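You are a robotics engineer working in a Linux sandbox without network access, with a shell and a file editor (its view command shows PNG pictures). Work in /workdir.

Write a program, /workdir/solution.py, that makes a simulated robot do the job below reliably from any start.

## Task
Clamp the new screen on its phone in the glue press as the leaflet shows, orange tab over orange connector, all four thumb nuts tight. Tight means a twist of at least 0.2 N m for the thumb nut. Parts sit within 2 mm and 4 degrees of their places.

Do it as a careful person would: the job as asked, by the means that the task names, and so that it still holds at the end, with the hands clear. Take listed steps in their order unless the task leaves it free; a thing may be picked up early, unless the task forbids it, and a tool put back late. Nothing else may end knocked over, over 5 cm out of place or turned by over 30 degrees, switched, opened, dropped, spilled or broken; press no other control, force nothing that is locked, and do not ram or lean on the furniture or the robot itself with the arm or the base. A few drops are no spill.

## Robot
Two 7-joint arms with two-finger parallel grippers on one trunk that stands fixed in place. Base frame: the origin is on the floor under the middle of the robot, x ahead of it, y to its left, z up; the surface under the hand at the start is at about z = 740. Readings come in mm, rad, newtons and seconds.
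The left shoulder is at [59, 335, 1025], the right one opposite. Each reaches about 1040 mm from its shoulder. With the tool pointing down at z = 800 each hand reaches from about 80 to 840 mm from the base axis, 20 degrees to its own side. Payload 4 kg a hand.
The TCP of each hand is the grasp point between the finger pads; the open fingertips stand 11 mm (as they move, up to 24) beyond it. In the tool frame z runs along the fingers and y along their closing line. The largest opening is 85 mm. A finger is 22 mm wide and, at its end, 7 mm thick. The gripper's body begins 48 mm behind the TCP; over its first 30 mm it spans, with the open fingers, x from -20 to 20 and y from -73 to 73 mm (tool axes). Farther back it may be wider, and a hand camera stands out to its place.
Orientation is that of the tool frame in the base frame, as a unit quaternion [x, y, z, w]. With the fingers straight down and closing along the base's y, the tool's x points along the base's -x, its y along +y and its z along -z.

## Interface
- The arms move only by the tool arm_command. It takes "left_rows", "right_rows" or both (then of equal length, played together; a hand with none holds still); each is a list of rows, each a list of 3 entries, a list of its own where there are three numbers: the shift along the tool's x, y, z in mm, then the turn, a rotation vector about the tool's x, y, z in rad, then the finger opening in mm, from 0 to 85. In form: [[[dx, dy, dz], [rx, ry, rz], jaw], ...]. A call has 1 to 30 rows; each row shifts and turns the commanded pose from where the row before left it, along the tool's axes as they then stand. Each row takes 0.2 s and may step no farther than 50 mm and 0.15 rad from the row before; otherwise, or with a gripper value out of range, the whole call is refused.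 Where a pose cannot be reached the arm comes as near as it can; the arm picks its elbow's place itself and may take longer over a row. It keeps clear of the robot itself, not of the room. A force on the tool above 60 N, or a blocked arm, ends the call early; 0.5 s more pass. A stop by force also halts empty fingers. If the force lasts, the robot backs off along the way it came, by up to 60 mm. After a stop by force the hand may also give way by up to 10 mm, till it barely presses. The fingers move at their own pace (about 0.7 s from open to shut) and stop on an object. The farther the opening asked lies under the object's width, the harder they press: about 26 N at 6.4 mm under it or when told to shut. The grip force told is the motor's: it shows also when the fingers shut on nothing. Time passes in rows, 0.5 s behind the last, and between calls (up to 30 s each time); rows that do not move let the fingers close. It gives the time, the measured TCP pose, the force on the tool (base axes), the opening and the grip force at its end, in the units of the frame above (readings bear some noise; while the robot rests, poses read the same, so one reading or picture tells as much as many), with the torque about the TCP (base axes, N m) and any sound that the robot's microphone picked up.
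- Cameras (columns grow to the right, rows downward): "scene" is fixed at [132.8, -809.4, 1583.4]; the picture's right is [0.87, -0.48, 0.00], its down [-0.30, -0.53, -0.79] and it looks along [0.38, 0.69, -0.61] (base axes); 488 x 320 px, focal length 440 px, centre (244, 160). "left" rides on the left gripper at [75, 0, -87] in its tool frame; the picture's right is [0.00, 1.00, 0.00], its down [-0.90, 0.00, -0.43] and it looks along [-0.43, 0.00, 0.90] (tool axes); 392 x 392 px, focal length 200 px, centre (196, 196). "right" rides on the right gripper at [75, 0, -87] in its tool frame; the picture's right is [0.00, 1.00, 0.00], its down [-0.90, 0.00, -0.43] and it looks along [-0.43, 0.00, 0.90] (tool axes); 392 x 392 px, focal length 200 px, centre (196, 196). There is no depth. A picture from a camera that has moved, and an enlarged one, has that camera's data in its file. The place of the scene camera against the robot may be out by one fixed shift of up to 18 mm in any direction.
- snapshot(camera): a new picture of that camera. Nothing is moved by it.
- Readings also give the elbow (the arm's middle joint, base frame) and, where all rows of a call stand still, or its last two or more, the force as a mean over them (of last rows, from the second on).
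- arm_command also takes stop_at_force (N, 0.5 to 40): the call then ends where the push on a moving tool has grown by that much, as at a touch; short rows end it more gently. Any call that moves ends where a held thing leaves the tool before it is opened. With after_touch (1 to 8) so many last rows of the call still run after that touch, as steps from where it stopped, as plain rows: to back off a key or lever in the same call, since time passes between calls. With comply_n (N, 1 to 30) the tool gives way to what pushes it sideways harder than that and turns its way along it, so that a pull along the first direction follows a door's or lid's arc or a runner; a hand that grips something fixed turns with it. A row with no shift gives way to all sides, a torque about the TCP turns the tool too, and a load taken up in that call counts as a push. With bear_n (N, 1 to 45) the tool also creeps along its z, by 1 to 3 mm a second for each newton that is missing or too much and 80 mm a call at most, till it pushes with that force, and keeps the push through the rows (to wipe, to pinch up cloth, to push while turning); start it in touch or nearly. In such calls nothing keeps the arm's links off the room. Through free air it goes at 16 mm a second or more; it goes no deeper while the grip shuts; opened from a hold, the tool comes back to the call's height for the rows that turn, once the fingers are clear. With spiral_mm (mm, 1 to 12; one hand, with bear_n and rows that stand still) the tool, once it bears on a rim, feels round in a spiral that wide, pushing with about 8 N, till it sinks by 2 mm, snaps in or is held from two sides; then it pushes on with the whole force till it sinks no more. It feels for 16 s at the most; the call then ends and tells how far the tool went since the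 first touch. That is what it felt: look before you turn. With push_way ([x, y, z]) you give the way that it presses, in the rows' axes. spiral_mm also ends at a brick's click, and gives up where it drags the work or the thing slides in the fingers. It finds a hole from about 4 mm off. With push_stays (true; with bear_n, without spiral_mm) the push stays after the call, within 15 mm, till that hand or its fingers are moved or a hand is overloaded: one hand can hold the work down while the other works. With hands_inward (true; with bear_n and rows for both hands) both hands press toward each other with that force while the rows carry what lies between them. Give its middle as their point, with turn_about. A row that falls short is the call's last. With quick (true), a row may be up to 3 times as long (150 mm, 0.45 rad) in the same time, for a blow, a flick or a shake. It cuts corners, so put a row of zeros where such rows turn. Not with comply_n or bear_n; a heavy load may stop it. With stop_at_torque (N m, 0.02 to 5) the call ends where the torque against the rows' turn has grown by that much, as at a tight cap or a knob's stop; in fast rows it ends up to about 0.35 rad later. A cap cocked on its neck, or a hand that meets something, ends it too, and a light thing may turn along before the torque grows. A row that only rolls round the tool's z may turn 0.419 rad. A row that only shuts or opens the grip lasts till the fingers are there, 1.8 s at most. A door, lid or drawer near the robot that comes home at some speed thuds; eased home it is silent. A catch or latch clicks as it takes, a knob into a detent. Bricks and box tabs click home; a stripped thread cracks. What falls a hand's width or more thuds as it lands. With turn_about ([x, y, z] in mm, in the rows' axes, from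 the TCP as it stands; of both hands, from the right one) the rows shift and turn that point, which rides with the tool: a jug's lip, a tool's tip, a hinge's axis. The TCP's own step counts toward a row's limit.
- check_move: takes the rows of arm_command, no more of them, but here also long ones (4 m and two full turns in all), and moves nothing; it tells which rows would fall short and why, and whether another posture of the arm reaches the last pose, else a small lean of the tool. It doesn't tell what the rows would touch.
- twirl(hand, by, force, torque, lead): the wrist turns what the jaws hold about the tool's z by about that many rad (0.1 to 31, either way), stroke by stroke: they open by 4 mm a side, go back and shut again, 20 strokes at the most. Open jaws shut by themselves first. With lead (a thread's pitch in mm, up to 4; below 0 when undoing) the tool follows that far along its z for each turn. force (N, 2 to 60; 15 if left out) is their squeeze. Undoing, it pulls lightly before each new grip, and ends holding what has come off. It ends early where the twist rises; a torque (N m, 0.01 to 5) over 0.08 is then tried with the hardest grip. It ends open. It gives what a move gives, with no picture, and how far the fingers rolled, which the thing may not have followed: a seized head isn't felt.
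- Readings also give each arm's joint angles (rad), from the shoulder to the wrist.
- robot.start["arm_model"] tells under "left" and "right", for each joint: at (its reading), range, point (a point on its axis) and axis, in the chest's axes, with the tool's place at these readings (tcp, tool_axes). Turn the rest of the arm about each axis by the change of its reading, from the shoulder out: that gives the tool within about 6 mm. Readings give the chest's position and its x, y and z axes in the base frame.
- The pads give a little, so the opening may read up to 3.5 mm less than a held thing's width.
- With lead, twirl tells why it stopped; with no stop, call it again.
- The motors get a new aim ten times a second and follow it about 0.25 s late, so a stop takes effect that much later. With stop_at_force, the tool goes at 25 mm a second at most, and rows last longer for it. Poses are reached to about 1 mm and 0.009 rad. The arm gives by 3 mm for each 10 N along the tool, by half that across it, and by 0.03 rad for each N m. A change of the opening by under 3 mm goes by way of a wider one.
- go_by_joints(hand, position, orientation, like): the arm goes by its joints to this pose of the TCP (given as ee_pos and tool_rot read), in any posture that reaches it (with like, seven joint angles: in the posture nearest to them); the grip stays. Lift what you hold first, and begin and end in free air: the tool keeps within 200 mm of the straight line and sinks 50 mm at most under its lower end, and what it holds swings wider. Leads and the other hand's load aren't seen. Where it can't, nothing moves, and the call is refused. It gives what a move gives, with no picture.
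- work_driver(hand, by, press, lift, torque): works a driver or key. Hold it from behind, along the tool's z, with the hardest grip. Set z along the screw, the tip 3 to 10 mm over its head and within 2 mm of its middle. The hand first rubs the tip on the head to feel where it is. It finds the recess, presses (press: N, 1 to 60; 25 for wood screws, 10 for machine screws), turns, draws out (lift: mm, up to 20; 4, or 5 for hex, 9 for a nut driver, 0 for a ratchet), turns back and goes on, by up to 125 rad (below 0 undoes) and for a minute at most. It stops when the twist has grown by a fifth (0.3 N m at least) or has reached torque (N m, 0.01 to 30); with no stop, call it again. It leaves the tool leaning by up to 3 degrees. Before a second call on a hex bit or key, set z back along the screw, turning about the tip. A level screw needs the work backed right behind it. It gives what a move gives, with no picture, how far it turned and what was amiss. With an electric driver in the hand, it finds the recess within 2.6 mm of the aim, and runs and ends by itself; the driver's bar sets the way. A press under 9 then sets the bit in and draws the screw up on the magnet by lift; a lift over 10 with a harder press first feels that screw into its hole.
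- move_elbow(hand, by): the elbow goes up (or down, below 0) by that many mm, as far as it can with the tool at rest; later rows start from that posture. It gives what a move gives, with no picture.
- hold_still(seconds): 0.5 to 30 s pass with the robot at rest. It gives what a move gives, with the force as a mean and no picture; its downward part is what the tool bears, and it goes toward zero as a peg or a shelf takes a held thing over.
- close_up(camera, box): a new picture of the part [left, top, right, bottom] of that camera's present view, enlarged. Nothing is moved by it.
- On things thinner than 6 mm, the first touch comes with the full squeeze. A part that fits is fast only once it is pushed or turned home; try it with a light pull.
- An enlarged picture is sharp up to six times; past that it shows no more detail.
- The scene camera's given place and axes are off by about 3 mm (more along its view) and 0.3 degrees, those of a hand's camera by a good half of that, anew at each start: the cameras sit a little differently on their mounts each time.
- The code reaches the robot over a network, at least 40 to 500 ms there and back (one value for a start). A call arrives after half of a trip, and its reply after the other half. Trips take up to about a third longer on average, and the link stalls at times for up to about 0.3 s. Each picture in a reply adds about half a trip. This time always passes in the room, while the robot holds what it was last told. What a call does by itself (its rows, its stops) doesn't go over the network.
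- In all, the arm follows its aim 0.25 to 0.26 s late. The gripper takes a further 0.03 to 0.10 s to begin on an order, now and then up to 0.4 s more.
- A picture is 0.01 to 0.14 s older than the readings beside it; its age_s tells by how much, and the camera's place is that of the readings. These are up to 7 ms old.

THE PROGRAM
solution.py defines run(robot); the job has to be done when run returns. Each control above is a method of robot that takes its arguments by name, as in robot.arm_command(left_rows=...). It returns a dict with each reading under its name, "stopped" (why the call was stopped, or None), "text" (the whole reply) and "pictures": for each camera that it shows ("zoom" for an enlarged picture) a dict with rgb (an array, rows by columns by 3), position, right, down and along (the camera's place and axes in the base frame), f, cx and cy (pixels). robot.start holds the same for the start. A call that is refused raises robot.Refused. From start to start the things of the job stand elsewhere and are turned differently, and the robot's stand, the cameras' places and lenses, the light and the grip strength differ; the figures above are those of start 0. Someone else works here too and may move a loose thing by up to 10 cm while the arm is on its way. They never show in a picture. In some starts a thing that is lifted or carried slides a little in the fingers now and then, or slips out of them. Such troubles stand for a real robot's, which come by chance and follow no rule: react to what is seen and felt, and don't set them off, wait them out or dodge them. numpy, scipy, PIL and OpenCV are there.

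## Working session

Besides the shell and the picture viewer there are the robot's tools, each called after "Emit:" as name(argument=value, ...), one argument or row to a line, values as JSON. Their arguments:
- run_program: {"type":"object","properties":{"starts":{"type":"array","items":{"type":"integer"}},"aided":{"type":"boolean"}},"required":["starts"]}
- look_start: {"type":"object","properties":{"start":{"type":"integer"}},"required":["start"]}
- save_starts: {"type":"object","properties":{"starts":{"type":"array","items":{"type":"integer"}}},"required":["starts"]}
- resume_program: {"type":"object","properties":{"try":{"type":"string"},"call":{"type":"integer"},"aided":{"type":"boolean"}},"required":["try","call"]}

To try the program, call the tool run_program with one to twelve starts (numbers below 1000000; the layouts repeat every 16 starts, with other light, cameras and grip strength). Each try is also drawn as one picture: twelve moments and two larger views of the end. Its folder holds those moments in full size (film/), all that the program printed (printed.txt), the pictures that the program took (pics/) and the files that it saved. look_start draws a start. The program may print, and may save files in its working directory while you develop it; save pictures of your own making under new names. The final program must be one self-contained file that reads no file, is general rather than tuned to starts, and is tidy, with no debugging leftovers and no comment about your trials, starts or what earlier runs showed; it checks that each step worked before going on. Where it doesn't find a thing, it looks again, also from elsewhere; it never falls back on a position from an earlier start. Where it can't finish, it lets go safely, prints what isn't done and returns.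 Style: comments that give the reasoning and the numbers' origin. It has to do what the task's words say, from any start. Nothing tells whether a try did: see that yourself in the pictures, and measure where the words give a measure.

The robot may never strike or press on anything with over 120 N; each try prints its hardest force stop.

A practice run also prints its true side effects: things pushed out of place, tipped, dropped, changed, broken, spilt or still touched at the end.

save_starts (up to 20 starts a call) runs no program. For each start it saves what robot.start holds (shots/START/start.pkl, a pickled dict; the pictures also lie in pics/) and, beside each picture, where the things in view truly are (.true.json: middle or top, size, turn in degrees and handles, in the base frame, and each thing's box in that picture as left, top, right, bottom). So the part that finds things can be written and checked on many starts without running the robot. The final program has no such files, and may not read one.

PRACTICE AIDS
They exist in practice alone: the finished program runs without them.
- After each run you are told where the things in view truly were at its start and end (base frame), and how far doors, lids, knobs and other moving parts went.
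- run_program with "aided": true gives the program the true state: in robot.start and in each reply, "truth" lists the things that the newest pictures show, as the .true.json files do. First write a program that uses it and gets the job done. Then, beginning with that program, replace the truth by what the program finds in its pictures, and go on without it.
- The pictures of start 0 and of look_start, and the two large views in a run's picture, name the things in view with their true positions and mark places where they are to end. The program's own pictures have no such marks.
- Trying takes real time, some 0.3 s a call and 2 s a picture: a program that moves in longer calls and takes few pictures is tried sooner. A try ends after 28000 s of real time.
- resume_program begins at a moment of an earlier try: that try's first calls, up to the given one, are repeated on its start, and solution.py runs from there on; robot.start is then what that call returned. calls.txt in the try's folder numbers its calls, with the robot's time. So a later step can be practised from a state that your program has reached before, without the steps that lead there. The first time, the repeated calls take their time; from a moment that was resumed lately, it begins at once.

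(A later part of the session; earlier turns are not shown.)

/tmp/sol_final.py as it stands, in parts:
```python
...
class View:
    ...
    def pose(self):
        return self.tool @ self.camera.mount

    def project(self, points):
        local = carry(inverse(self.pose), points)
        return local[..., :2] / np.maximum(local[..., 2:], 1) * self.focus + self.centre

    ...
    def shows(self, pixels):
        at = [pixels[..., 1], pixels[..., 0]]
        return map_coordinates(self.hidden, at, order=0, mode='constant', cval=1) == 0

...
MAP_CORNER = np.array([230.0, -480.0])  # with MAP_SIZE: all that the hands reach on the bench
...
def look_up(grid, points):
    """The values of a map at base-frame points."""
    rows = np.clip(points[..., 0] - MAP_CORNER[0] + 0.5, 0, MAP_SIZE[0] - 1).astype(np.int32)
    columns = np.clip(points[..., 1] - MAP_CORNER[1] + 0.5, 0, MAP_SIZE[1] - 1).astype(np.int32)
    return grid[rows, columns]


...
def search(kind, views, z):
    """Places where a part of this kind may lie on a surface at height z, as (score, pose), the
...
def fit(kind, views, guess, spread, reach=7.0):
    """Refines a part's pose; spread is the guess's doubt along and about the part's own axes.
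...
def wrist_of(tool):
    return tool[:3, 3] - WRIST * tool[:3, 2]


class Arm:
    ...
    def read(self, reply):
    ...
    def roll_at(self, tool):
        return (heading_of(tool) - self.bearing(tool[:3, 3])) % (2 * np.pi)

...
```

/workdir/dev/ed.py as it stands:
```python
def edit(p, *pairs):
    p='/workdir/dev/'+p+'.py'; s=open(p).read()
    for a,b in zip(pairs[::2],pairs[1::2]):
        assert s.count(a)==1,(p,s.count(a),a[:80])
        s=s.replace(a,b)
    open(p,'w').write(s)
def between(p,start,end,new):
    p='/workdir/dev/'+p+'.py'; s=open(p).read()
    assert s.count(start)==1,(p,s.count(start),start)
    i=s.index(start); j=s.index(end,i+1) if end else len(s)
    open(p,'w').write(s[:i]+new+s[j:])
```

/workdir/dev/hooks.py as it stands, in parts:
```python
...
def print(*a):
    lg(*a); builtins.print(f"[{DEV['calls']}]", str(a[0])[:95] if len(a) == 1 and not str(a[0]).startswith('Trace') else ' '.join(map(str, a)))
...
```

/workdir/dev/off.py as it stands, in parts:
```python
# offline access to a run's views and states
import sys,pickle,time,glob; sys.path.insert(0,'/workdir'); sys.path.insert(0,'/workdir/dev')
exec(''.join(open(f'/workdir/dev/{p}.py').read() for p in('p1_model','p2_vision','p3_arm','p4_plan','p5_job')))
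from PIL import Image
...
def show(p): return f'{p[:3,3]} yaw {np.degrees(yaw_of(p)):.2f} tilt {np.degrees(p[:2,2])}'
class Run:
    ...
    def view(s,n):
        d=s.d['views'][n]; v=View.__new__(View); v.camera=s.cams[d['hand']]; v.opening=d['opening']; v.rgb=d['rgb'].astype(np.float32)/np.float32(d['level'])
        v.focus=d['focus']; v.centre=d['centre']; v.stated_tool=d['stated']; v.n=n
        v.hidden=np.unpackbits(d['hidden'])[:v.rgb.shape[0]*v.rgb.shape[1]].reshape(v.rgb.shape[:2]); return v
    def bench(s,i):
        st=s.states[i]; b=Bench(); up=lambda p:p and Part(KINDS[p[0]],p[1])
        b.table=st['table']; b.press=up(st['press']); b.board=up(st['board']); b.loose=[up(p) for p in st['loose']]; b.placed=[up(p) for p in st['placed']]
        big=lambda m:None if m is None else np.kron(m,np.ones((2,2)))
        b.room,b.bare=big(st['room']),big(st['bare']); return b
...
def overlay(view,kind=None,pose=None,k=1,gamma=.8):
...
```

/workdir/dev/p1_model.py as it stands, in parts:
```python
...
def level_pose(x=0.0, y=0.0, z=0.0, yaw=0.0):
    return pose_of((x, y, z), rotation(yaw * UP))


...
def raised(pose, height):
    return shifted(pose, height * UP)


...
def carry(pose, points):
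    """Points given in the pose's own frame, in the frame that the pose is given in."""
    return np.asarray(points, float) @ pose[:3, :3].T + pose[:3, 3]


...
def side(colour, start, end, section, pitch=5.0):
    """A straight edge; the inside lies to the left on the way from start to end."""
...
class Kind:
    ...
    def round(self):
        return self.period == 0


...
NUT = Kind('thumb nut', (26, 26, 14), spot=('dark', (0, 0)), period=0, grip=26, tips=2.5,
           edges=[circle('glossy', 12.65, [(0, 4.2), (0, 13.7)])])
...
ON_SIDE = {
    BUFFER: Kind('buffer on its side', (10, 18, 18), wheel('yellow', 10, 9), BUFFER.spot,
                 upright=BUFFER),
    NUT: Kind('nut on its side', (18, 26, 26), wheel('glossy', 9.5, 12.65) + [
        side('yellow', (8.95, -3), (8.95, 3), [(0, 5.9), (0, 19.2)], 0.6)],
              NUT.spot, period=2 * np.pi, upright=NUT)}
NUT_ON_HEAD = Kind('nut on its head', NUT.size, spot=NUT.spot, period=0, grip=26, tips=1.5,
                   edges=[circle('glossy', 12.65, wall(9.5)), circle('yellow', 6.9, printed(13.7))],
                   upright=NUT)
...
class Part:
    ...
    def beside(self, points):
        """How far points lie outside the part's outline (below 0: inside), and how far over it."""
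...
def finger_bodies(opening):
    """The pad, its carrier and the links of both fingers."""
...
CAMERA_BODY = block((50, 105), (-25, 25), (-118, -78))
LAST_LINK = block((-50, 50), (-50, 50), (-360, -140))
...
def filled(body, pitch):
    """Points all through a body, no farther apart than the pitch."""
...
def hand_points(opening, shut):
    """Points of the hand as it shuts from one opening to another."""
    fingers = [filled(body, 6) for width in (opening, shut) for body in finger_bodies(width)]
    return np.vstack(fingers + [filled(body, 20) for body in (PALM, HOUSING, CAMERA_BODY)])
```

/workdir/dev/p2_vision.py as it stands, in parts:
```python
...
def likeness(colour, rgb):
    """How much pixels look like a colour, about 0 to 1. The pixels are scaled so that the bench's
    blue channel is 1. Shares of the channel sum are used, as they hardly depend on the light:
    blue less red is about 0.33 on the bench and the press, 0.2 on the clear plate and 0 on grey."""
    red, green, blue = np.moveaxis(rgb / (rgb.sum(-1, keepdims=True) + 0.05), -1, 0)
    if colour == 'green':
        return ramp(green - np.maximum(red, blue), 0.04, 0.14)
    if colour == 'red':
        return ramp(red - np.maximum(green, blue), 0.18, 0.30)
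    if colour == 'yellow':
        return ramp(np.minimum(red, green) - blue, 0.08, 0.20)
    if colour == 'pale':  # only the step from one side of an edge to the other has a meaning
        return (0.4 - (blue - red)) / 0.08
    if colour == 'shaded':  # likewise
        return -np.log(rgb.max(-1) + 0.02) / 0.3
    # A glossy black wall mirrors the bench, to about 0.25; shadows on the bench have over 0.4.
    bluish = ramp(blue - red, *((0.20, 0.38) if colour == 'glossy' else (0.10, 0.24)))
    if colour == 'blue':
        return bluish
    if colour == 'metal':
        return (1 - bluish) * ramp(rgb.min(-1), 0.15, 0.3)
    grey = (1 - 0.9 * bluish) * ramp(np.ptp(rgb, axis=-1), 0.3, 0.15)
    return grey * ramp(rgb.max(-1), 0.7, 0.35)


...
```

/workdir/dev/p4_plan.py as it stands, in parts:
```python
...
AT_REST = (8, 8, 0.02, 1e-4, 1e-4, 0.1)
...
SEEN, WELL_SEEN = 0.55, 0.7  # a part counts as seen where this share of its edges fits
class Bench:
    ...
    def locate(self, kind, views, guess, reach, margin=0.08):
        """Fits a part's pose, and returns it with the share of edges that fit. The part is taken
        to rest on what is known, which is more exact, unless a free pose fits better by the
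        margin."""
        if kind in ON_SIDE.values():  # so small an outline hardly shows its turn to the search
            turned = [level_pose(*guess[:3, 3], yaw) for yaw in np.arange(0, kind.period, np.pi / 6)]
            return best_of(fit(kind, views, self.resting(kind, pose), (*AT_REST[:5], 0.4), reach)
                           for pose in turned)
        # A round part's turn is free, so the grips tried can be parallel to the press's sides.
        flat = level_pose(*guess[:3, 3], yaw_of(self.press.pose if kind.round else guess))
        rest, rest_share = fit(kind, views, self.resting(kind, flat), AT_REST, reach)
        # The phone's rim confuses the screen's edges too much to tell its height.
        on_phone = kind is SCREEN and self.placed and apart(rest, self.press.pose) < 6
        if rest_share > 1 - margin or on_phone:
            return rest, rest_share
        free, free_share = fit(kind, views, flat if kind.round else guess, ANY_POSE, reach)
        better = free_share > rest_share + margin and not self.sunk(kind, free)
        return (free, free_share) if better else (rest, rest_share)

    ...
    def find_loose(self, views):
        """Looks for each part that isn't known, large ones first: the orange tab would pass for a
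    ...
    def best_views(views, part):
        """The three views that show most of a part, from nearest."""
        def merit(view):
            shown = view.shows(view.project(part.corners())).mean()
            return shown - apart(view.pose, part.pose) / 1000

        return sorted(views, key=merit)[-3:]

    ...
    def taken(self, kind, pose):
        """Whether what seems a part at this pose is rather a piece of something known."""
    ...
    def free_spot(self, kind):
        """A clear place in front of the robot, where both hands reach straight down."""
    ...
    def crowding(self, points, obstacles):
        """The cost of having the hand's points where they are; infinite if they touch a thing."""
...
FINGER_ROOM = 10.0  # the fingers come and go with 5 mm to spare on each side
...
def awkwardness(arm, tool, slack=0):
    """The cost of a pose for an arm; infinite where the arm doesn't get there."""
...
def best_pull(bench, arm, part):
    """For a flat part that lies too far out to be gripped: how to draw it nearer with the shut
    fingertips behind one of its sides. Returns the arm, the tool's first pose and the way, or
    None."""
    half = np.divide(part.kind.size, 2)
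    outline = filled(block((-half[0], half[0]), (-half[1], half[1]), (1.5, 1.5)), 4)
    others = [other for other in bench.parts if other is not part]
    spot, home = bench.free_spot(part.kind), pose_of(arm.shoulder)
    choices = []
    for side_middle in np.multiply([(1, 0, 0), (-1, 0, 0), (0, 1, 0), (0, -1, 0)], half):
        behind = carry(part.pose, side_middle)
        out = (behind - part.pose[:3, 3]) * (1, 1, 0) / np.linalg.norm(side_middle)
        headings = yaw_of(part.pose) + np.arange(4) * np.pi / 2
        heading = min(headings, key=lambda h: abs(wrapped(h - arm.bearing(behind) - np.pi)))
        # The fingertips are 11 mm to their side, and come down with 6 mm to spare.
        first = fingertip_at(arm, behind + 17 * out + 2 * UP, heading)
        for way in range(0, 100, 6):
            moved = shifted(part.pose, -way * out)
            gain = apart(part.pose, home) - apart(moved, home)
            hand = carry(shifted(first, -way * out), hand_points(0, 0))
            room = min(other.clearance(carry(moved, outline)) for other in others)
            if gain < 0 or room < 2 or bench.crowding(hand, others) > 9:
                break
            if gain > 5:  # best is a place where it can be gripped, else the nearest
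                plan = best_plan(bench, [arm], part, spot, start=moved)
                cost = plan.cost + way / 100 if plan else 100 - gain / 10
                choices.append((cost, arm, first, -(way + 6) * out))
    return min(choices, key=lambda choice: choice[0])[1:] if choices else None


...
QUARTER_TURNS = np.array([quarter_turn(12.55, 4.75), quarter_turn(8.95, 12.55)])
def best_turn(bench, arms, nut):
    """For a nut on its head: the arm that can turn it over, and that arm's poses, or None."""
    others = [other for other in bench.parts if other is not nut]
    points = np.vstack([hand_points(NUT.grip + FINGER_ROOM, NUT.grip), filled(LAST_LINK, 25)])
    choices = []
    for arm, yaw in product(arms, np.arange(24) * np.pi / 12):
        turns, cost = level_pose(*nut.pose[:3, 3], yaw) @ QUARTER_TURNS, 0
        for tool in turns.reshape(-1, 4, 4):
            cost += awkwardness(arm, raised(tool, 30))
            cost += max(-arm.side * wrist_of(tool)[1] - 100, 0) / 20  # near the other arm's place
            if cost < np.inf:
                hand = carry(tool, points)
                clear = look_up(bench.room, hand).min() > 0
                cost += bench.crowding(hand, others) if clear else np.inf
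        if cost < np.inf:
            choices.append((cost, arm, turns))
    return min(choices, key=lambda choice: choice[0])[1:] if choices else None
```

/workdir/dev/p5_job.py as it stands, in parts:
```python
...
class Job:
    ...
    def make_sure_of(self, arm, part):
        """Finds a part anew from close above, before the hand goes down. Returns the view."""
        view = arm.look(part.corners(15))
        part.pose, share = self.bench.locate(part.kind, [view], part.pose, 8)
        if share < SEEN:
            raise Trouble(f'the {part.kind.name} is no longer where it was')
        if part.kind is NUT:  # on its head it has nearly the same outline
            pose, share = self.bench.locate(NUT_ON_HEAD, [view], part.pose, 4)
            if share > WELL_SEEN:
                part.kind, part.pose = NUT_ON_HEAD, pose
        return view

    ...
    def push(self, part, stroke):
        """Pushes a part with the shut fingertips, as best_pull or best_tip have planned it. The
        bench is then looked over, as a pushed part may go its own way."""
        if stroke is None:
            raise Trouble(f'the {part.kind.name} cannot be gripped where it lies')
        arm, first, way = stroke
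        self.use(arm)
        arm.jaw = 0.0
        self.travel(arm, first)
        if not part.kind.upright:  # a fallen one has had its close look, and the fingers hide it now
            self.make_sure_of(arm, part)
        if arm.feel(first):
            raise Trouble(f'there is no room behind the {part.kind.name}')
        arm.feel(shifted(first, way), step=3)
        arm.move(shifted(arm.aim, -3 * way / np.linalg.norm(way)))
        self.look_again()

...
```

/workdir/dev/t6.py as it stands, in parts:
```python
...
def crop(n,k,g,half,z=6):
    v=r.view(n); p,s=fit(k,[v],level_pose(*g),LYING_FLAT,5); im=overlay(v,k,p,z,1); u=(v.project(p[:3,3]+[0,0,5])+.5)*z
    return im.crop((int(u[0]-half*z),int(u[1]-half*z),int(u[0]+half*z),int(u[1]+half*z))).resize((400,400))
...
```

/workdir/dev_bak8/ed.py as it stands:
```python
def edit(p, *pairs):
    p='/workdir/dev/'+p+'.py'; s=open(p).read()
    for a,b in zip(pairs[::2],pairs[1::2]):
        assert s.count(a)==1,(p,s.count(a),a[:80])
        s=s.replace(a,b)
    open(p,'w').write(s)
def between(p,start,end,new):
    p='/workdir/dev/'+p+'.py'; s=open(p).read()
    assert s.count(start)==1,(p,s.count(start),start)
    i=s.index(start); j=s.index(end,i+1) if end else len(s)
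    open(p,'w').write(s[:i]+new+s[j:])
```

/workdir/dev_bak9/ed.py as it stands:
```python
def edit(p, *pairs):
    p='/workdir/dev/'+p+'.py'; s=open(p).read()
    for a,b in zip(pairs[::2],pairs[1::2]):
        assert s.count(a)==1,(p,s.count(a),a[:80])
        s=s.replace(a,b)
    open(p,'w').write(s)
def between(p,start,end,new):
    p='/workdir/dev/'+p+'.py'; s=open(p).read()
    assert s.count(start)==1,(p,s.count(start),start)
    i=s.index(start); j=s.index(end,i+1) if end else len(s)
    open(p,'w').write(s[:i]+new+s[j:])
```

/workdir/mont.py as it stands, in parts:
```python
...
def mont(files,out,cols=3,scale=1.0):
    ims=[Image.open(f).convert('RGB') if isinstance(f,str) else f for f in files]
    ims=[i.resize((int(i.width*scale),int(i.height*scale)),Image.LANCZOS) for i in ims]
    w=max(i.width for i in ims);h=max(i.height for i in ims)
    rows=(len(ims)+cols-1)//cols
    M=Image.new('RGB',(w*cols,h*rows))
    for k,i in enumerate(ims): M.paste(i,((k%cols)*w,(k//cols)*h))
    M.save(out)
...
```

```bash
cd /workdir/dev; cat > /tmp/e2.py <<'E'
import sys; sys.path.insert(0,'/workdir/dev')
from ed import *
edit('p5_job','''        if part.kind is NUT:  # on its head it has nearly the same outline
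''','''        if part.kind is NUT:  # the outline, half of all edges, is nearly the same either way up
''','''            if share > WELL_SEEN:
                part.kind, part.pose = NUT_ON_HEAD, pose''','''            if share > 0.62:
                part.kind, part.pose = NUT_ON_HEAD, pose''',
'# a fallen one has had its close look, and the fingers hide it now','# a fallen one has had its close look; the fingers hide it now')
edit('p4_plan','''            turned = [level_pose(*guess[:3, 3], yaw) for yaw in np.arange(0, kind.period, np.pi / 6)]
''','''            turned = [level_pose(*guess[:3, 3], yaw) for yaw in np.arange(0, kind.period, 0.53)]
''')
E
python3 /tmp/e2.py; grep -n "class FakeArm\|Arm.__new__" t2*.py | head -3
cat > t32.py <<'E'
from off import *
import os
def arms():
    out=[]
    for n in('left','right'):
        a=Arm.__new__(Arm); a.name=n; a.side=1 if n=='left' else -1; a.shoulder=np.array([60.,330*a.side,1025]); a.wall=520 if n=='left' else np.inf; a.roll=np.pi; out.append(a)
    return out
for d in sorted(glob.glob('/workdir/runs/032*')+glob.glob('/workdir/runs/028*')):
    r=Run(os.path.basename(d))
    for st in (1,11):
        b=r.bench(st); A=arms(); t=time.time()
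        spot=b.free_spot(NUT_ON_HEAD); nut=Part(NUT_ON_HEAD,spot)
        c=best_turn(b,A,nut)
        if c is None: print(d[-3:],st,spot[:2,3],None); continue
        a,T=c
        print(d[-3:],st,'press',b.press.pose[:2,3].round(),'spot',spot[:2,3],a.name,'rolls',round(a.roll_at(T[0,0]),2),round(a.roll_at(T[0,1]),2),'wrists',wrist_of(T[0,0]).round(),wrist_of(T[0,1]).round(),f'{time.time()-t:.1f}s')
for T in QUARTER_TURNS:
    for tool in T: print(tool[:3,3],tool[:3,2],'lowest',carry(tool,np.reshape(finger_bodies(26),(-1,3)))[:,2].min().round(2),carry(tool,np.reshape(finger_bodies(36),(-1,3)))[:,2].min().round(2),carry(tool,CAMERA_BODY.reshape(-1,3))[:,2].min().round(1))
E
python3 t32.py
```

```text
t23.py:5:        a=Arm.__new__(Arm); a.name=n; a.side=1 if n=='left' else -1; a.shoulder=np.array([60,330*a.side,1025.]); a.wall=wall if n=='left' else np.inf; a.roll=np.pi; out.append(a)
100 1 [500. -90.] None
100 11 [500. -90.] None
101 1 press [725.  50.] spot [570. 100.] left rolls 1.97 2.03 wrists [570. 368. 941.] [ 570.  -97. 1020.] 0.3s
101 11 press [725.  50.] spot [570. 100.] left rolls 1.97 2.03 wrists [570. 368. 941.] [ 570.  -97. 1020.] 0.4s
102 1 [500. -90.] None
102 11 [500. -90.] None
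103 1 press [675. 100.] spot [540. -20.] right rolls 1.5 1.55 wrists [406. 212. 941.] [ 638. -190. 1020.] 0.3s
103 11 press [675. 100.] spot [540. -20.] right rolls 1.5 1.55 wrists [406. 212. 941.] [ 638. -190. 1020.] 0.3s
104 1 [ 600. -120.] None
104 11 [500. -90.] None
105 1 [ 560. -100.] None
105 11 [550. -90.] None
106 1 [490. -70.] None
106 11 [490. -70.] None
107 1 [ 510. -100.] None
107 11 [ 510. -100.] None
108 1 press [675. 100.] spot [540. -20.] right rolls 4.95 4.89 wrists [ 730. -210.  941.] [ 401.  119. 1020.] 0.2s
108 11 press [675. 100.] spot [540. -20.] right rolls 4.95 4.89 wrists [ 730. -210.  941.] [ 401.  119. 1020.] 0.2s
109 1 [ 510. -110.] None
109 11 [ 550. -110.] None
t98 1 [560. -70.] None
t98 11 [570. -60.] None
t99 1 [560. -60.] None
t99 11 press [625. 100.] spot [540. -60.] right rolls 4.75 4.69 wrists [ 674. -292.  941.] [ 442.  110. 1020.] 0.3s
134 1 [500. -90.] None
134 11 [500. -90.] None
135 1 press [675. 100.] spot [540. -20.] right rolls 4.95 4.89 wrists [ 730. -210.  941.] [ 401.  119. 1020.] 0.3s
135 11 press [675. 100.] spot [540. -20.] right rolls 4.95 4.89 wrists [ 730. -210.  941.] [ 401.  119. 1020.] 0.3s
136 1 [ 500. -130.] None
136 11 [500. -90.] None
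137 1 [ 560. -100.] None
137 11 press [675.  50.] spot [550. -90.] right rolls 1.35 1.41 wrists [481. 169. 941.] [ 601. -280. 1021.] 0.2s
138 1 [500. -90.] None
138 11 [500. -90.] None
139 1 [500. -90.] None
139 11 [500. -90.] None
140 1 [580. -60.] None
140 11 [570. -60.] None
141 1 [ 510. -110.] None
141 11 [ 540. -110.] None
142 1 press [625.  50.] spot [ 540. -110.] right rolls 4.83 4.77 wrists [ 674. -342.  941.] [ 442.   60. 1020.] 0.3s
142 11 press [625.  50.] spot [ 540. -110.] right rolls 4.83 4.77 wrists [ 674. -342.  941.] [ 442.   60. 1020.] 0.3s
143 1 press [675. 100.] spot [540. -20.] right rolls 4.69 4.63 wrists [ 674. -252.  941.] [ 442.  150. 1020.] 0.4s
143 11 press [675. 100.] spot [540. -20.] right rolls 4.69 4.63 wrists [ 674. -252.  941.] [ 442.  150. 1020.] 0.6s
144 1 press [675. 100.] spot [550. -40.] right rolls 4.46 4.41 wrists [ 619. -299.  941.] [ 499.  150. 1020.] 0.4s
144 11 press [675. 100.] spot [550. -40.] right rolls 4.46 4.41 wrists [ 619. -299.  941.] [ 499.  150. 1020.] 0.4s
145 1 press [625. 150.] spot [540. -10.] right rolls 4.93 4.88 wrists [ 730. -200.  941.] [ 401.  129. 1020.] 0.5s
145 11 [570. -10.] None
[-14.56   0.    23.97] [ 0.82  0.   -0.57] lowest 1.3 1.81 109.7
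[19.22  0.   27.11] [-0.57  0.   -0.82] lowest 1.3 2.02 30.8
[-18.16   0.    23.97] [ 0.82  0.   -0.57] lowest 1.3 1.81 109.7
[11.42  0.   27.11] [-0.57  0.   -0.82] lowest 1.3 2.02 30.8
```

```bash
cd /workdir/dev; cat > t33.py <<'E'
from off import *
r=Run('032_start143')
ns=sorted(n for n in r.d['views'] if n>535); print(ns)
ims=[]
for n in ns:
    v=r.view(n); p=v.project(np.array([739,-24,752.]))
    if v.shows(p[None])[0]:
        x,y=p.round().astype(int); im=overlay(v,gamma=1).crop((x-30,y-30,x+30,y+30)).resize((240,240),Image.BICUBIC); ims.append(im)
mont(ims[:12],'/workdir/pics/m1.png',6,1)
E
python3 t33.py; sed -n 470,560p /workdir/runs/032_start143/log.txt | cut -c1-130 | head -30
```

```text
[539, 540, 543, 544, 546, 547, 550, 551, 553, 554, 557, 558, 561, 562, 565, 566, 568, 569, 572, 573, 575, 576, 579, 580, 583, 584, 587, 588, 590, 591]
  TROUBLE no thumb nut is found call 547
nuts: no thumb nut is found
   fit thumb nut v[558, 553, 554] [628.55  55.85 794.11] yaw -89.99 tilt [-0. -0.] share 0.00 moved [0. 0. 0.]
   fit thumb nut v[558, 553, 554] [628.55  55.85 797.11] yaw -89.99 tilt [-0. -0.] share 0.00 moved [ 0. -0.  0.]
   fit thumb nut v[558, 553, 554] [628.55  55.85 800.11] yaw -89.99 tilt [-0. -0.] share 0.00 moved [-0. -0.  0.]
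   fit thumb nut v[558, 553, 554] [628.55  55.85 803.11] yaw -89.99 tilt [-0. -0.] share 0.00 moved [ 0. -0. -0.]
   fit thumb nut v[558, 553, 554] [634.    48.   784.97] yaw -89.99 tilt [0. 0.] share 0.00 moved [0. 0. 0.]
   fit thumb nut v[558, 553, 554] [634.    48.   739.71] yaw -89.99 tilt [0. 0.] share 0.00 moved [0. 0. 0.]
   fit thumb nut v[558, 553, 554] [738.47 -25.88 739.71] yaw -89.99 tilt [ 0. -0.] share 0.31 moved [ 0.87 -1.53 -0.  ]
   fit thumb nut v[558, 553, 554] [738.98 -25.71 738.06] yaw -90.00 tilt [ 0.61 -2.61] share 0.31 moved [ 0.71 -1.02 -1.65]
   fit thumb nut v[558, 553, 554] [701.6   97.2  784.97] yaw -89.99 tilt [0. 0.] share 0.00 moved [0. 0. 0.]
   fit thumb nut v[558, 553, 554] [701.6   97.2  739.71] yaw -89.99 tilt [0. 0.] share 0.00 moved [0. 0. 0.]
   fit thumb nut v[558, 553, 554] [757.5   41.   739.71] yaw -89.99 tilt [0. 0.] share 0.00 moved [0. 0. 0.]
   fit thumb nut v[558, 553, 554] [757.5   41.   739.71] yaw -89.99 tilt [0. 0.] share 0.00 moved [0. 0. 0.]
   fit thumb nut v[550, 553, 554] [755.43 149.43 739.71] yaw -89.99 tilt [0. 0.] share 0.00 moved [-0.  0.  0.]
   fit thumb nut v[550, 553, 554] [755.43 149.43 739.71] yaw -89.99 tilt [0. 0.] share 0.00 moved [-0.  0.  0.]
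   fit thumb nut v[558, 553, 554] [633.    51.   784.97] yaw -89.99 tilt [0. 0.] share 0.00 moved [0. 0. 0.]
   fit thumb nut v[558, 553, 554] [633.    51.   752.41] yaw -89.99 tilt [0. 0.] share 0.00 moved [0. 0. 0.]
   fit thumb nut v[558, 553, 554] [740.99 -19.73 739.71] yaw -89.99 tilt [-0. -0.] share 0.40 moved [-0.26  4.99  0.  ]
   fit thumb nut v[558, 553, 554] [733.45 -22.16 750.82] yaw -90.03 tilt [ 2.11 -2.24] share 0.31 moved [ 2.16 -2.55 -1.58]
   fit thumb nut v[558, 553, 554] [751.33  38.67 739.71] yaw -89.99 tilt [0. 0.] share 0.00 moved [0. 0. 0.]
   fit thumb nut v[558, 553, 554] [751.33  38.67 752.41] yaw -89.99 tilt [0. 0.] share 0.00 moved [0. 0. 0.]
   fit thumb nut v[558, 553, 554] [698.   100.   784.97] yaw -89.99 tilt [0. 0.] share 0.00 moved [0. 0. 0.]
   fit thumb nut v[558, 553, 554] [698.   100.   752.41] yaw -89.99 tilt [0. 0.] share 0.00 moved [0. 0. 0.]
   fit thumb nut v[550, 553, 554] [642.5  157.5  784.97] yaw -89.99 tilt [0. 0.] share 0.00 moved [0. 0. 0.]
   fit thumb nut v[550, 553, 554] [642.5  157.5  752.41] yaw -89.99 tilt [0. 0.] share 0.00 moved [0. 0. 0.]
   fit thumb nut v[558, 553, 554] [863.82  42.09 739.71] yaw -89.99 tilt [ 0. -0.] share 0.23 moved [2.91 3.82 0.  ]
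   fit thumb nut v[558, 553, 554] [860.81  42.39 757.85] yaw -89.89 tilt [4.15 2.72] share 0.40 moved [2.61 0.81 5.45]
   fit thumb nut v[550, 553, 554] [750.   151.33 739.71] yaw -89.99 tilt [0. 0.] share 0.00 moved [0. 0. 0.]
   fit thumb nut v[550, 553, 554] [750.   151.33 752.41] yaw -89.99 tilt [0. 0.] share 0.00 moved [0. 0. 0.]
```

View /workdir/pics/m1.png

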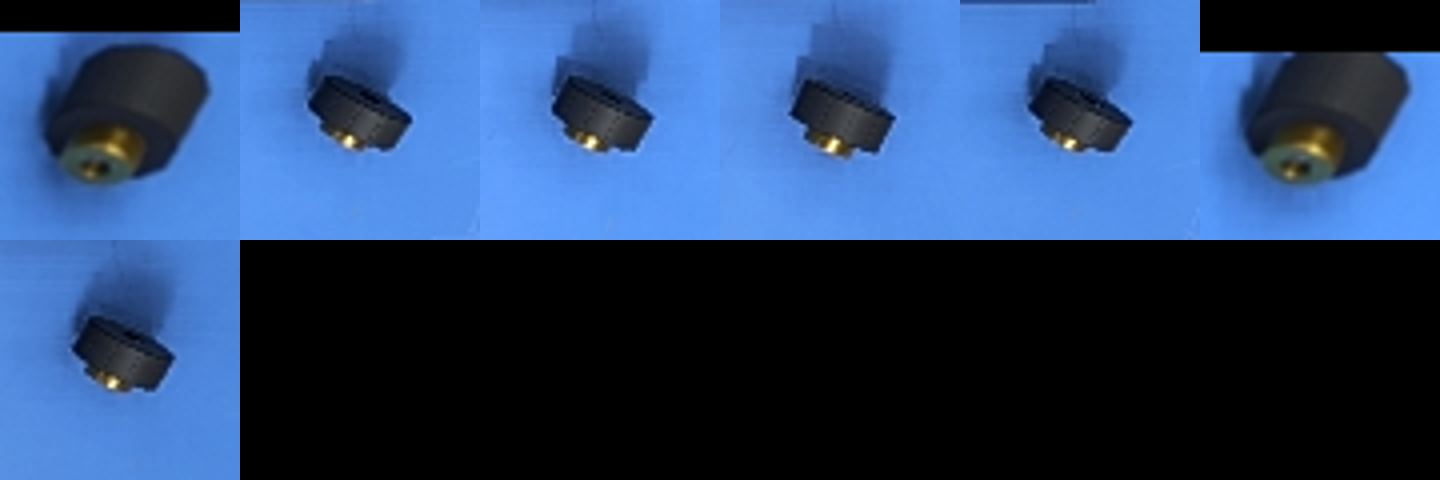

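```bash
cd /workdir/dev; cat > t34.py <<'E'
from off import *
exec(open('t32.py').read().split('for d in')[0].split('import os')[1])
r=Run('032_start134'); b=r.bench(11); A=arms(); spot=b.free_spot(NUT_ON_HEAD); nut=Part(NUT_ON_HEAD,spot)
points = np.vstack([hand_points(NUT.grip + FINGER_ROOM, NUT.grip), filled(LAST_LINK, 25)])
for yaw in np.arange(24)*np.pi/12:
    T=level_pose(*nut.pose[:3, 3], yaw) @ QUARTER_TURNS
    print(round(np.degrees(yaw)),[(round(awkwardness(A[1],raised(t,30)),1),round(look_up(b.room,carry(t,points)).min()),round(b.crowding(carry(t,points),b.parts),1)) for t in T[0]].__repr__().replace('np.float64',''))
ims=[]
for n in ('032_start134','032_start137','028_start104','028_start106'):
    b=Run(n).bench(11); im=np.dstack([(b.room>0)*200,(b.bare>0)*200,np.clip(b.room,0,100)*2]).astype(np.uint8)[::-1,::-1]
    ims.append(Image.fromarray(im).resize((560,380)))
mont(ims,'/workdir/pics/m1.png',2,1)
E
python3 t34.py
```

```text
0 [((-0.2), -7, (1.6)), ((4.9), 35, (0.0))]
15 [((-0.2), -18, (2.2)), ((5.4), 32, (0.0))]
30 [((-0.2), -20, (2.2)), ((5.6), 48, inf)]
45 [((-0.2), -24, (2.4)), ((5.4), 79, inf)]
60 [((-0.2), -60, (4.2)), ((4.8), 64, inf)]
75 [((-0.2), -85, (5.5)), ((3.9), 47, (0.8))]
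90 [((-0.2), -84, (5.4)), ((2.8), 34, (0.0))]
105 [((-0.2), -63, (4.4)), ((1.4), 17, (0.4))]
120 [((0.2), -7, (1.6)), ((-0.1), -15, (2.0))]
135 [((2.3), 56, (0.0)), ((-0.2), -34, (3.0))]
150 [((4.2), 73, (0.0)), ((-0.2), -35, (3.0))]
165 [((5.9), -3, (1.4)), ((-0.2), -31, (2.8))]
180 [(inf, -34, (3.0)), (inf, -7, (1.6))]
195 [(inf, -34, (5.5)), (inf, -18, (2.2))]
210 [(inf, -9, inf), (inf, -21, (2.3))]
225 [(inf, 36, inf), (inf, -23, (2.4))]
240 [(inf, 70, inf), ((-0.2), -5, (1.5))]
255 [((5.6), 53, inf), ((-0.2), -21, (2.3))]
270 [((4.0), 34, (3.0)), ((-0.2), -17, (2.1))]
285 [((2.0), 13, (0.6)), ((-0.2), -21, (2.3))]
300 [((-0.1), -15, (2.0)), ((0.1), -5, (1.5))]
315 [((-0.2), -34, (3.0)), ((1.6), 56, (0.0))]
330 [((-0.2), -35, (3.0)), ((2.9), 72, (0.0))]
345 [((-0.2), -33, (2.9)), ((4.1), 31, (0.0))]
```

View /workdir/pics/m1.png

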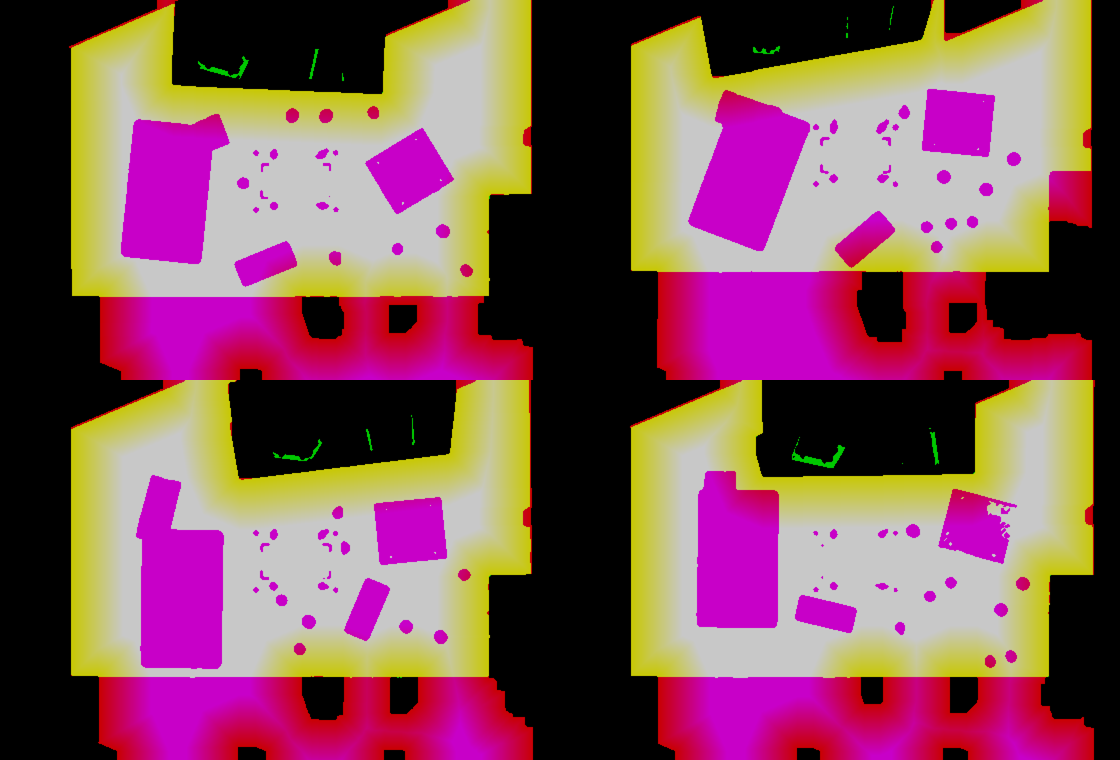

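View /workdir/start0/pics/000_scene.png

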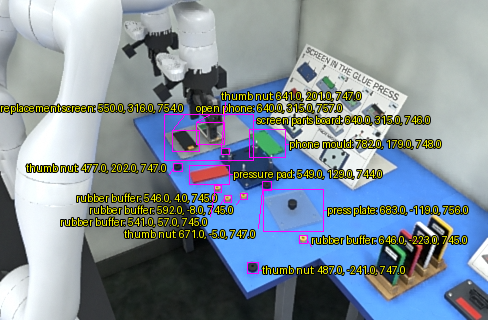

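```bash
cd /workdir/dev; cat > /tmp/e3.py <<'E'
import sys; sys.path.insert(0,'/workdir/dev')
from ed import *
edit('p4_plan','''                clear = look_up(bench.room, hand).min() > 0
''','''                clear = (look_up(bench.room, hand[hand[:, 0] > front]) > 0).all()
''','''    choices = []
    for arm, yaw in product(arms, np.arange(24) * np.pi / 12):
''','''    front = MAP_CORNER[0] + bench.bare.any(1).argmax() + 10  # short of it the map shows the floor
    choices = []
    for arm, yaw in product(arms, np.arange(24) * np.pi / 12):
''')
edit('p1_model',"side('yellow', (8.95, -3)","side('brass', (8.95, -3)")
edit('p2_vision','''    if colour == 'metal':
''','''    if colour == 'brass':  # where it mirrors the bench it is a dull green
        return 1 - bluish
    if colour == 'metal':
''')
E
python3 /tmp/e3.py; python3 t32.py | cut -c1-150
cat > t35.py <<'E'
from off import *
r=Run('032_start143')
for ns in ([539,540,543,544,546,547],[550,551,553,554,557,558],[561,562,565,566,568,569]):
    b=r.bench(max(r.states)); b.loose=[]; vs=[r.view(n) for n in ns]; t=time.time()
    b.find_loose(vs); print([(p.kind.name,show(p.pose)) for p in b.loose],round(time.time()-t,1))
    for p in b.loose:
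        best=b.best_views(vs,p); print([ (round(np.degrees(y)),round(fit(p.kind,best,p.pose@level_pose(yaw=y),AT_REST,3)[1],2)) for y in (0,np.pi)])
E
python3 t35.py
```

```text
100 1 press [625.  50.] spot [500. -90.] right rolls 2.36 2.41 wrists [241. -21. 941.] [ 690. -141. 1020.] 0.4s
100 11 press [625.  50.] spot [500. -90.] right rolls 1.83 1.89 wrists [310. 100. 941.] [ 639. -229. 1020.] 0.7s
101 1 press [725.  50.] spot [570. 100.] left rolls 1.71 1.77 wrists [639. 359. 941.] [ 519.  -90. 1020.] 0.6s
101 11 press [725.  50.] spot [570. 100.] left rolls 1.97 2.03 wrists [570. 368. 941.] [ 570.  -97. 1020.] 0.8s
102 1 press [625.  50.] spot [500. -90.] right rolls 1.83 1.89 wrists [310. 100. 941.] [ 639. -229. 1021.] 0.6s
102 11 press [625.  50.] spot [500. -90.] right rolls 1.83 1.89 wrists [310. 100. 941.] [ 639. -229. 1021.] 0.5s
103 1 press [675. 100.] spot [540. -20.] right rolls 4.95 4.89 wrists [ 730. -210.  941.] [ 401.  119. 1020.] 0.3s
103 11 press [675. 100.] spot [540. -20.] right rolls 4.95 4.89 wrists [ 730. -210.  941.] [ 401.  119. 1020.] 0.3s
104 1 [ 600. -120.] None
104 11 press [625.  50.] spot [500. -90.] right rolls 1.83 1.89 wrists [310. 100. 941.] [ 639. -229. 1020.] 0.5s
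105 1 press [675.  50.] spot [ 560. -100.] right rolls 2.16 2.21 wrists [328.  34. 941.] [ 730. -198. 1020.] 0.2s
105 11 press [675.  50.] spot [550. -90.] right rolls 4.81 4.75 wrists [ 684. -322.  941.] [ 452.   80. 1020.] 0.4s
106 1 [490. -70.] None
106 11 [490. -70.] None
107 1 press [625.  50.] spot [ 510. -100.] right rolls 1.86 1.92 wrists [320.  90. 941.] [ 649. -239. 1020.] 0.3s
107 11 press [625.  50.] spot [ 510. -100.] right rolls 1.86 1.92 wrists [320.  90. 941.] [ 649. -239. 1020.] 0.5s
108 1 press [675. 100.] spot [540. -20.] right rolls 4.95 4.89 wrists [ 730. -210.  941.] [ 401.  119. 1020.] 0.3s
108 11 press [675. 100.] spot [540. -20.] right rolls 4.95 4.89 wrists [ 730. -210.  941.] [ 401.  119. 1020.] 0.4s
109 1 [ 510. -110.] None
109 11 [ 550. -110.] None
t98 1 press [675. 100.] spot [560. -70.] right rolls 2.38 2.42 wrists [301.  -1. 941.] [ 750. -121. 1021.] 0.3s
t98 11 press [675. 100.] spot [570. -60.] right rolls 5.03 4.98 wrists [ 760. -250.  941.] [ 431.   79. 1021.] 0.5s
t99 1 press [625. 100.] spot [560. -60.] right rolls 2.1 2.15 wrists [328.  74. 941.] [ 730. -158. 1020.] 0.3s
t99 11 press [625. 100.] spot [540. -60.] right rolls 4.75 4.69 wrists [ 674. -292.  941.] [ 442.  110. 1020.] 0.7s
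134 1 press [625.  50.] spot [500. -90.] right rolls 1.83 1.89 wrists [310. 100. 941.] [ 639. -229. 1020.] 0.6s
134 11 press [625.  50.] spot [500. -90.] right rolls 1.83 1.89 wrists [310. 100. 941.] [ 639. -229. 1020.] 0.7s
135 1 press [675. 100.] spot [540. -20.] right rolls 4.95 4.89 wrists [ 730. -210.  941.] [ 401.  119. 1020.] 0.4s
135 11 press [675. 100.] spot [540. -20.] right rolls 4.95 4.89 wrists [ 730. -210.  941.] [ 401.  119. 1020.] 0.5s
136 1 [ 500. -130.] None
136 11 press [625.  50.] spot [500. -90.] right rolls 1.83 1.89 wrists [310. 100. 941.] [ 639. -229. 1020.] 0.5s
137 1 press [675.  50.] spot [ 560. -100.] right rolls 2.16 2.21 wrists [328.  34. 941.] [ 730. -198. 1021.] 0.4s
137 11 press [675.  50.] spot [550. -90.] right rolls 4.81 4.75 wrists [ 684. -322.  941.] [ 452.   80. 1021.] 0.7s
138 1 press [625.  50.] spot [500. -90.] right rolls 5.03 4.96 wrists [ 690. -280.  941.] [ 361.   49. 1020.] 0.5s
138 11 press [625.  50.] spot [500. -90.] right rolls 5.03 4.96 wrists [ 690. -280.  941.] [ 361.   49. 1020.] 0.7s
139 1 press [625.  50.] spot [500. -90.] right rolls 2.09 2.15 wrists [268.  44. 941.] [ 670. -188. 1021.] 0.6s
139 11 press [625.  50.] spot [500. -90.] right rolls 4.77 4.7 wrists [ 634. -322.  941.] [ 402.   80. 1021.] 0.8s
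140 1 press [675. 100.] spot [580. -60.] left rolls 4.59 4.54 wrists [ 390. -250.  941.] [ 719.   79. 1020.] 0.2s
140 11 press [675. 100.] spot [570. -60.] right rolls 5.03 4.98 wrists [ 760. -250.  941.] [ 431.   79. 1020.] 0.3s
141 1 [ 510. -110.] None
141 11 [ 540. -110.] None
142 1 press [625.  50.] spot [ 540. -110.] right rolls 4.83 4.77 wrists [ 674. -342.  941.] [ 442.   60. 1020.] 0.4s
142 11 press [625.  50.] spot [ 540. -110.] right rolls 4.83 4.77 wrists [ 674. -342.  941.] [ 442.   60. 1020.] 0.5s
143 1 press [675. 100.] spot [540. -20.] right rolls 4.69 4.63 wrists [ 674. -252.  941.] [ 442.  150. 1020.] 0.4s
143 11 press [675. 100.] spot [540. -20.] right rolls 4.69 4.63 wrists [ 674. -252.  941.] [ 442.  150. 1020.] 0.6s
144 1 press [675. 100.] spot [550. -40.] right rolls 4.73 4.67 wrists [ 684. -272.  941.] [ 452.  130. 1020.] 0.4s
144 11 press [675. 100.] spot [550. -40.] right rolls 4.73 4.67 wrists [ 684. -272.  941.] [ 452.  130. 1020.] 0.6s
145 1 press [625. 150.] spot [540. -10.] right rolls 4.93 4.88 wrists [ 730. -200.  941.] [ 401.  129. 1020.] 0.4s
145 11 [570. -10.] None
[-14.56   0.    23.97] [ 0.82  0.   -0.57] lowest 1.3 1.81 109.7
[19.22  0.   27.11] [-0.57  0.   -0.82] lowest 1.3 2.02 30.8
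[-18.16   0.    23.97] [ 0.82  0.   -0.57] lowest 1.3 1.81 109.7
[11.42  0.   27.11] [-0.57  0.   -0.82] lowest 1.3 2.02 30.8
[('nut on its side', '[738.95 -22.67 739.7 ] yaw -108.83 tilt [0. 0.]')] 63.0
[(0, np.float64(0.58)), (180, np.float64(0.52))]
[('nut on its side', '[738.83 -21.5  739.71] yaw -110.76 tilt [-0. -0.]')] 61.5
[(0, np.float64(0.89)), (180, np.float64(0.69))]
[('nut on its side', '[738.27 -21.91 739.71] yaw -109.82 tilt [-0. -0.]')] 55.6
[(0, np.float64(0.95)), (180, np.float64(0.76))]
```

```bash
cd /workdir/dev; cat > t36.py <<'E'
from off import *
exec(open('t32.py').read().split('for d in')[0].split('import os')[1])
for n in ('028_start106','028_start109','032_start141','032_start145'):
    b=Run(n).bench(11); A=arms(); print(n,b.press.pose[:2,3].round())
    for x in range(620,410,-40):
        row=''
        for y in range(200,-240,-40):
            nut=Part(NUT_ON_HEAD,level_pose(x,y,b.table)); 
            gap=min([p.beside(nut.pose[:3,3])[0] for p in b.parts]); bare=look_up(b.bare,nut.pose[:3,3])
            c=best_turn(b,A,nut) if gap>30 else 0
            row+=f"{'#' if c==0 else '.' if c is None else c[0].name[0]}{min(int(bare),99):<3d} "
        print(x,row)
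E
timeout 550 python3 t36.py
```

```text
028_start106 [625.  50.]
620 #4   #42  #25  #39  #52  #37  #49  .52  .33  r27  r14  
580 #4   #23  #9   #5   #32  #0   #10  .21  r12  r7   r45  
540 #4   l0   #0   #0   #11  #30  #27  r16  r14  r37  #32  
500 #5   l7   l0   l0   l12  #31  #0   #29  r50  r69  r40  
460 l37  l45  l36  l27  l31  r43  #20  r40  r63  r61  r29  
420 l24  l24  l25  l25  l25  r24  r25  r25  r25  r25  r12  
028_start109 [525.  50.]
620 .29  .47  .37  .45  .57  #42  .31  .0   .0   .0   .0   
580 .31  #27  #2   #8   #33  #4   #3   .0   .0   r0   r0   
540 l33  #42  #4   #27  #43  #18  #18  .0   .0   r0   r6   
500 l35  #41  #2   #23  #40  #11  #17  .12  r25  r20  r21  
460 l37  #29  #5   #6   #36  #2   #6   .10  r25  r46  .31  
420 l39  l53  l42  .37  .42  .5   r0   r17  r46  #24  #0   
032_start141 [525.  50.]
620 #29  .48  #37  #45  #58  .43  .32  .0   .0   .0   .0   
580 .31  #27  #2   #9   #35  #5   #3   .0   .0   r0   r0   
540 l33  #41  #3   #26  #44  #17  #17  .1   .0   r0   r7   
500 l35  #41  #2   #24  #40  #13  #17  .12  r25  r21  r22  
460 l37  #28  #5   #6   #36  #1   #5   .11  r26  r45  .32  
420 l39  l52  l42  .37  .42  .6   r0   r17  r45  #23  #0   
032_start145 [625. 150.]
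620 #22  #50  #40  #14  #0   .0   r3   r4   .6   .26  .48  
580 #0   #30  #8   #10  #29  #39  r42  #17  #16  r15  r27  
540 #28  #46  #17  #5   r22  #59  #50  #12  #13  r9   r24  
500 l40  l39  l1   l0   r20  #58  r37  #2   #21  #25  #14  
460 l5   l23  l0   l0   l37  l62  r43  #16  #29  #21  #6   
420 l23  l23  l4   l15  l23  r23  r25  r24  r24  r24  r24  
```

```bash
cd /workdir/dev; cat > t37.py <<'E'
from off import *
import cProfile,pstats
r=Run('032_start143'); ns=[550,551,553,554,557,558]
b=r.bench(max(r.states)); b.loose=[]; vs=[r.view(n) for n in ns]
for z in (b.table,b.table+12.7,b.table+45):
    t=time.time(); P=search(ON_SIDE[NUT],vs,z); print(round(time.time()-t,1),[(round(s,2),p[:2,3].round().astype(int).tolist(),b.taken(NUT,p)) for s,p in P].__repr__().replace('np.float64','').replace('np.',''))
p=cProfile.Profile(); p.runcall(b.find_loose,vs); pstats.Stats(p).sort_stats('cumtime').print_stats(8)
E
python3 t37.py | cut -c1-700
```

```text
1.7 [((0.97), [738, -22], False), ((0.8), [863, 48], False), ((0.79), [863, 96], False), ((0.79), [626, 151], True), ((0.78), [917, 255], True), ((0.77), [947, 262], True), ((0.76), [752, 45], False), ((0.75), [752, 153], False), ((0.74), [932, 219], True), ((0.67), [896, 69], True), ((0.64), [904, 289], True), ((0.63), [893, 249], True), ((0.63), [630, 402], False), ((0.6), [544, 398], False), ((0.52), [698, 99], False), ((0.48), [731, 50], True)]
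1.7 [((0.98), [734, -18], False), ((0.79), [854, 96], False), ((0.78), [935, 267], True), ((0.78), [854, 51], False), ((0.77), [626, 152], True), ((0.77), [907, 261], True), ((0.75), [746, 48], False), ((0.75), [746, 148], False), ((0.71), [920, 225], True), ((0.66), [893, 294], True), ((0.64), [629, 402], False), ((0.63), [883, 255], True), ((0.62), [546, 399], False), ((0.56), [886, 70], True), ((0.52), [688, 97], True), ((0.46), [863, 309], False)]
1.6 [((0.94), [719, -6], False), ((0.75), [731, 148], True), ((0.75), [731, 53], True), ((0.74), [623, 148], True), ((0.72), [878, 274], True), ((0.71), [830, 99], False), ((0.69), [830, 57], False), ((0.67), [551, 399], False), ((0.64), [625, 402], False), ((0.64), [904, 281], True), ((0.64), [891, 243], True), ((0.63), [866, 303], True), ((0.61), [854, 268], False), ((0.54), [858, 74], False), ((0.53), [683, 99], True), ((0.45), [825, 269], False)]
         22076408 function calls (22065965 primitive calls) in 86.772 seconds

   Ordered by: cumulative time
   List reduced from 305 to 8 due to restriction <8>

   ncalls  tottime  percall  cumtime  percall filename:lineno(function)
      341    0.169    0.000   76.929    0.226 <string>:657(fit)
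     9282    5.084    0.001   38.311    0.004 <string>:605(sight)
    22392    0.827    0.000   37.161    0.002 <string>:669(misses)
      622    0.548    0.001   36.979    0.059 <string>:644(robust_solve)
   248184    1.723    0.000   26.756    0.000 <string>:599(misses)
   276489    4.765    0.000   24.228    0.000 <string>:442(project)
    34/21    0.003    0.000   24.190    1.152 <string>:1032(locate)
10215/351    0.016    0.000   21.359    0.061 {built-in method builtins.max}
```

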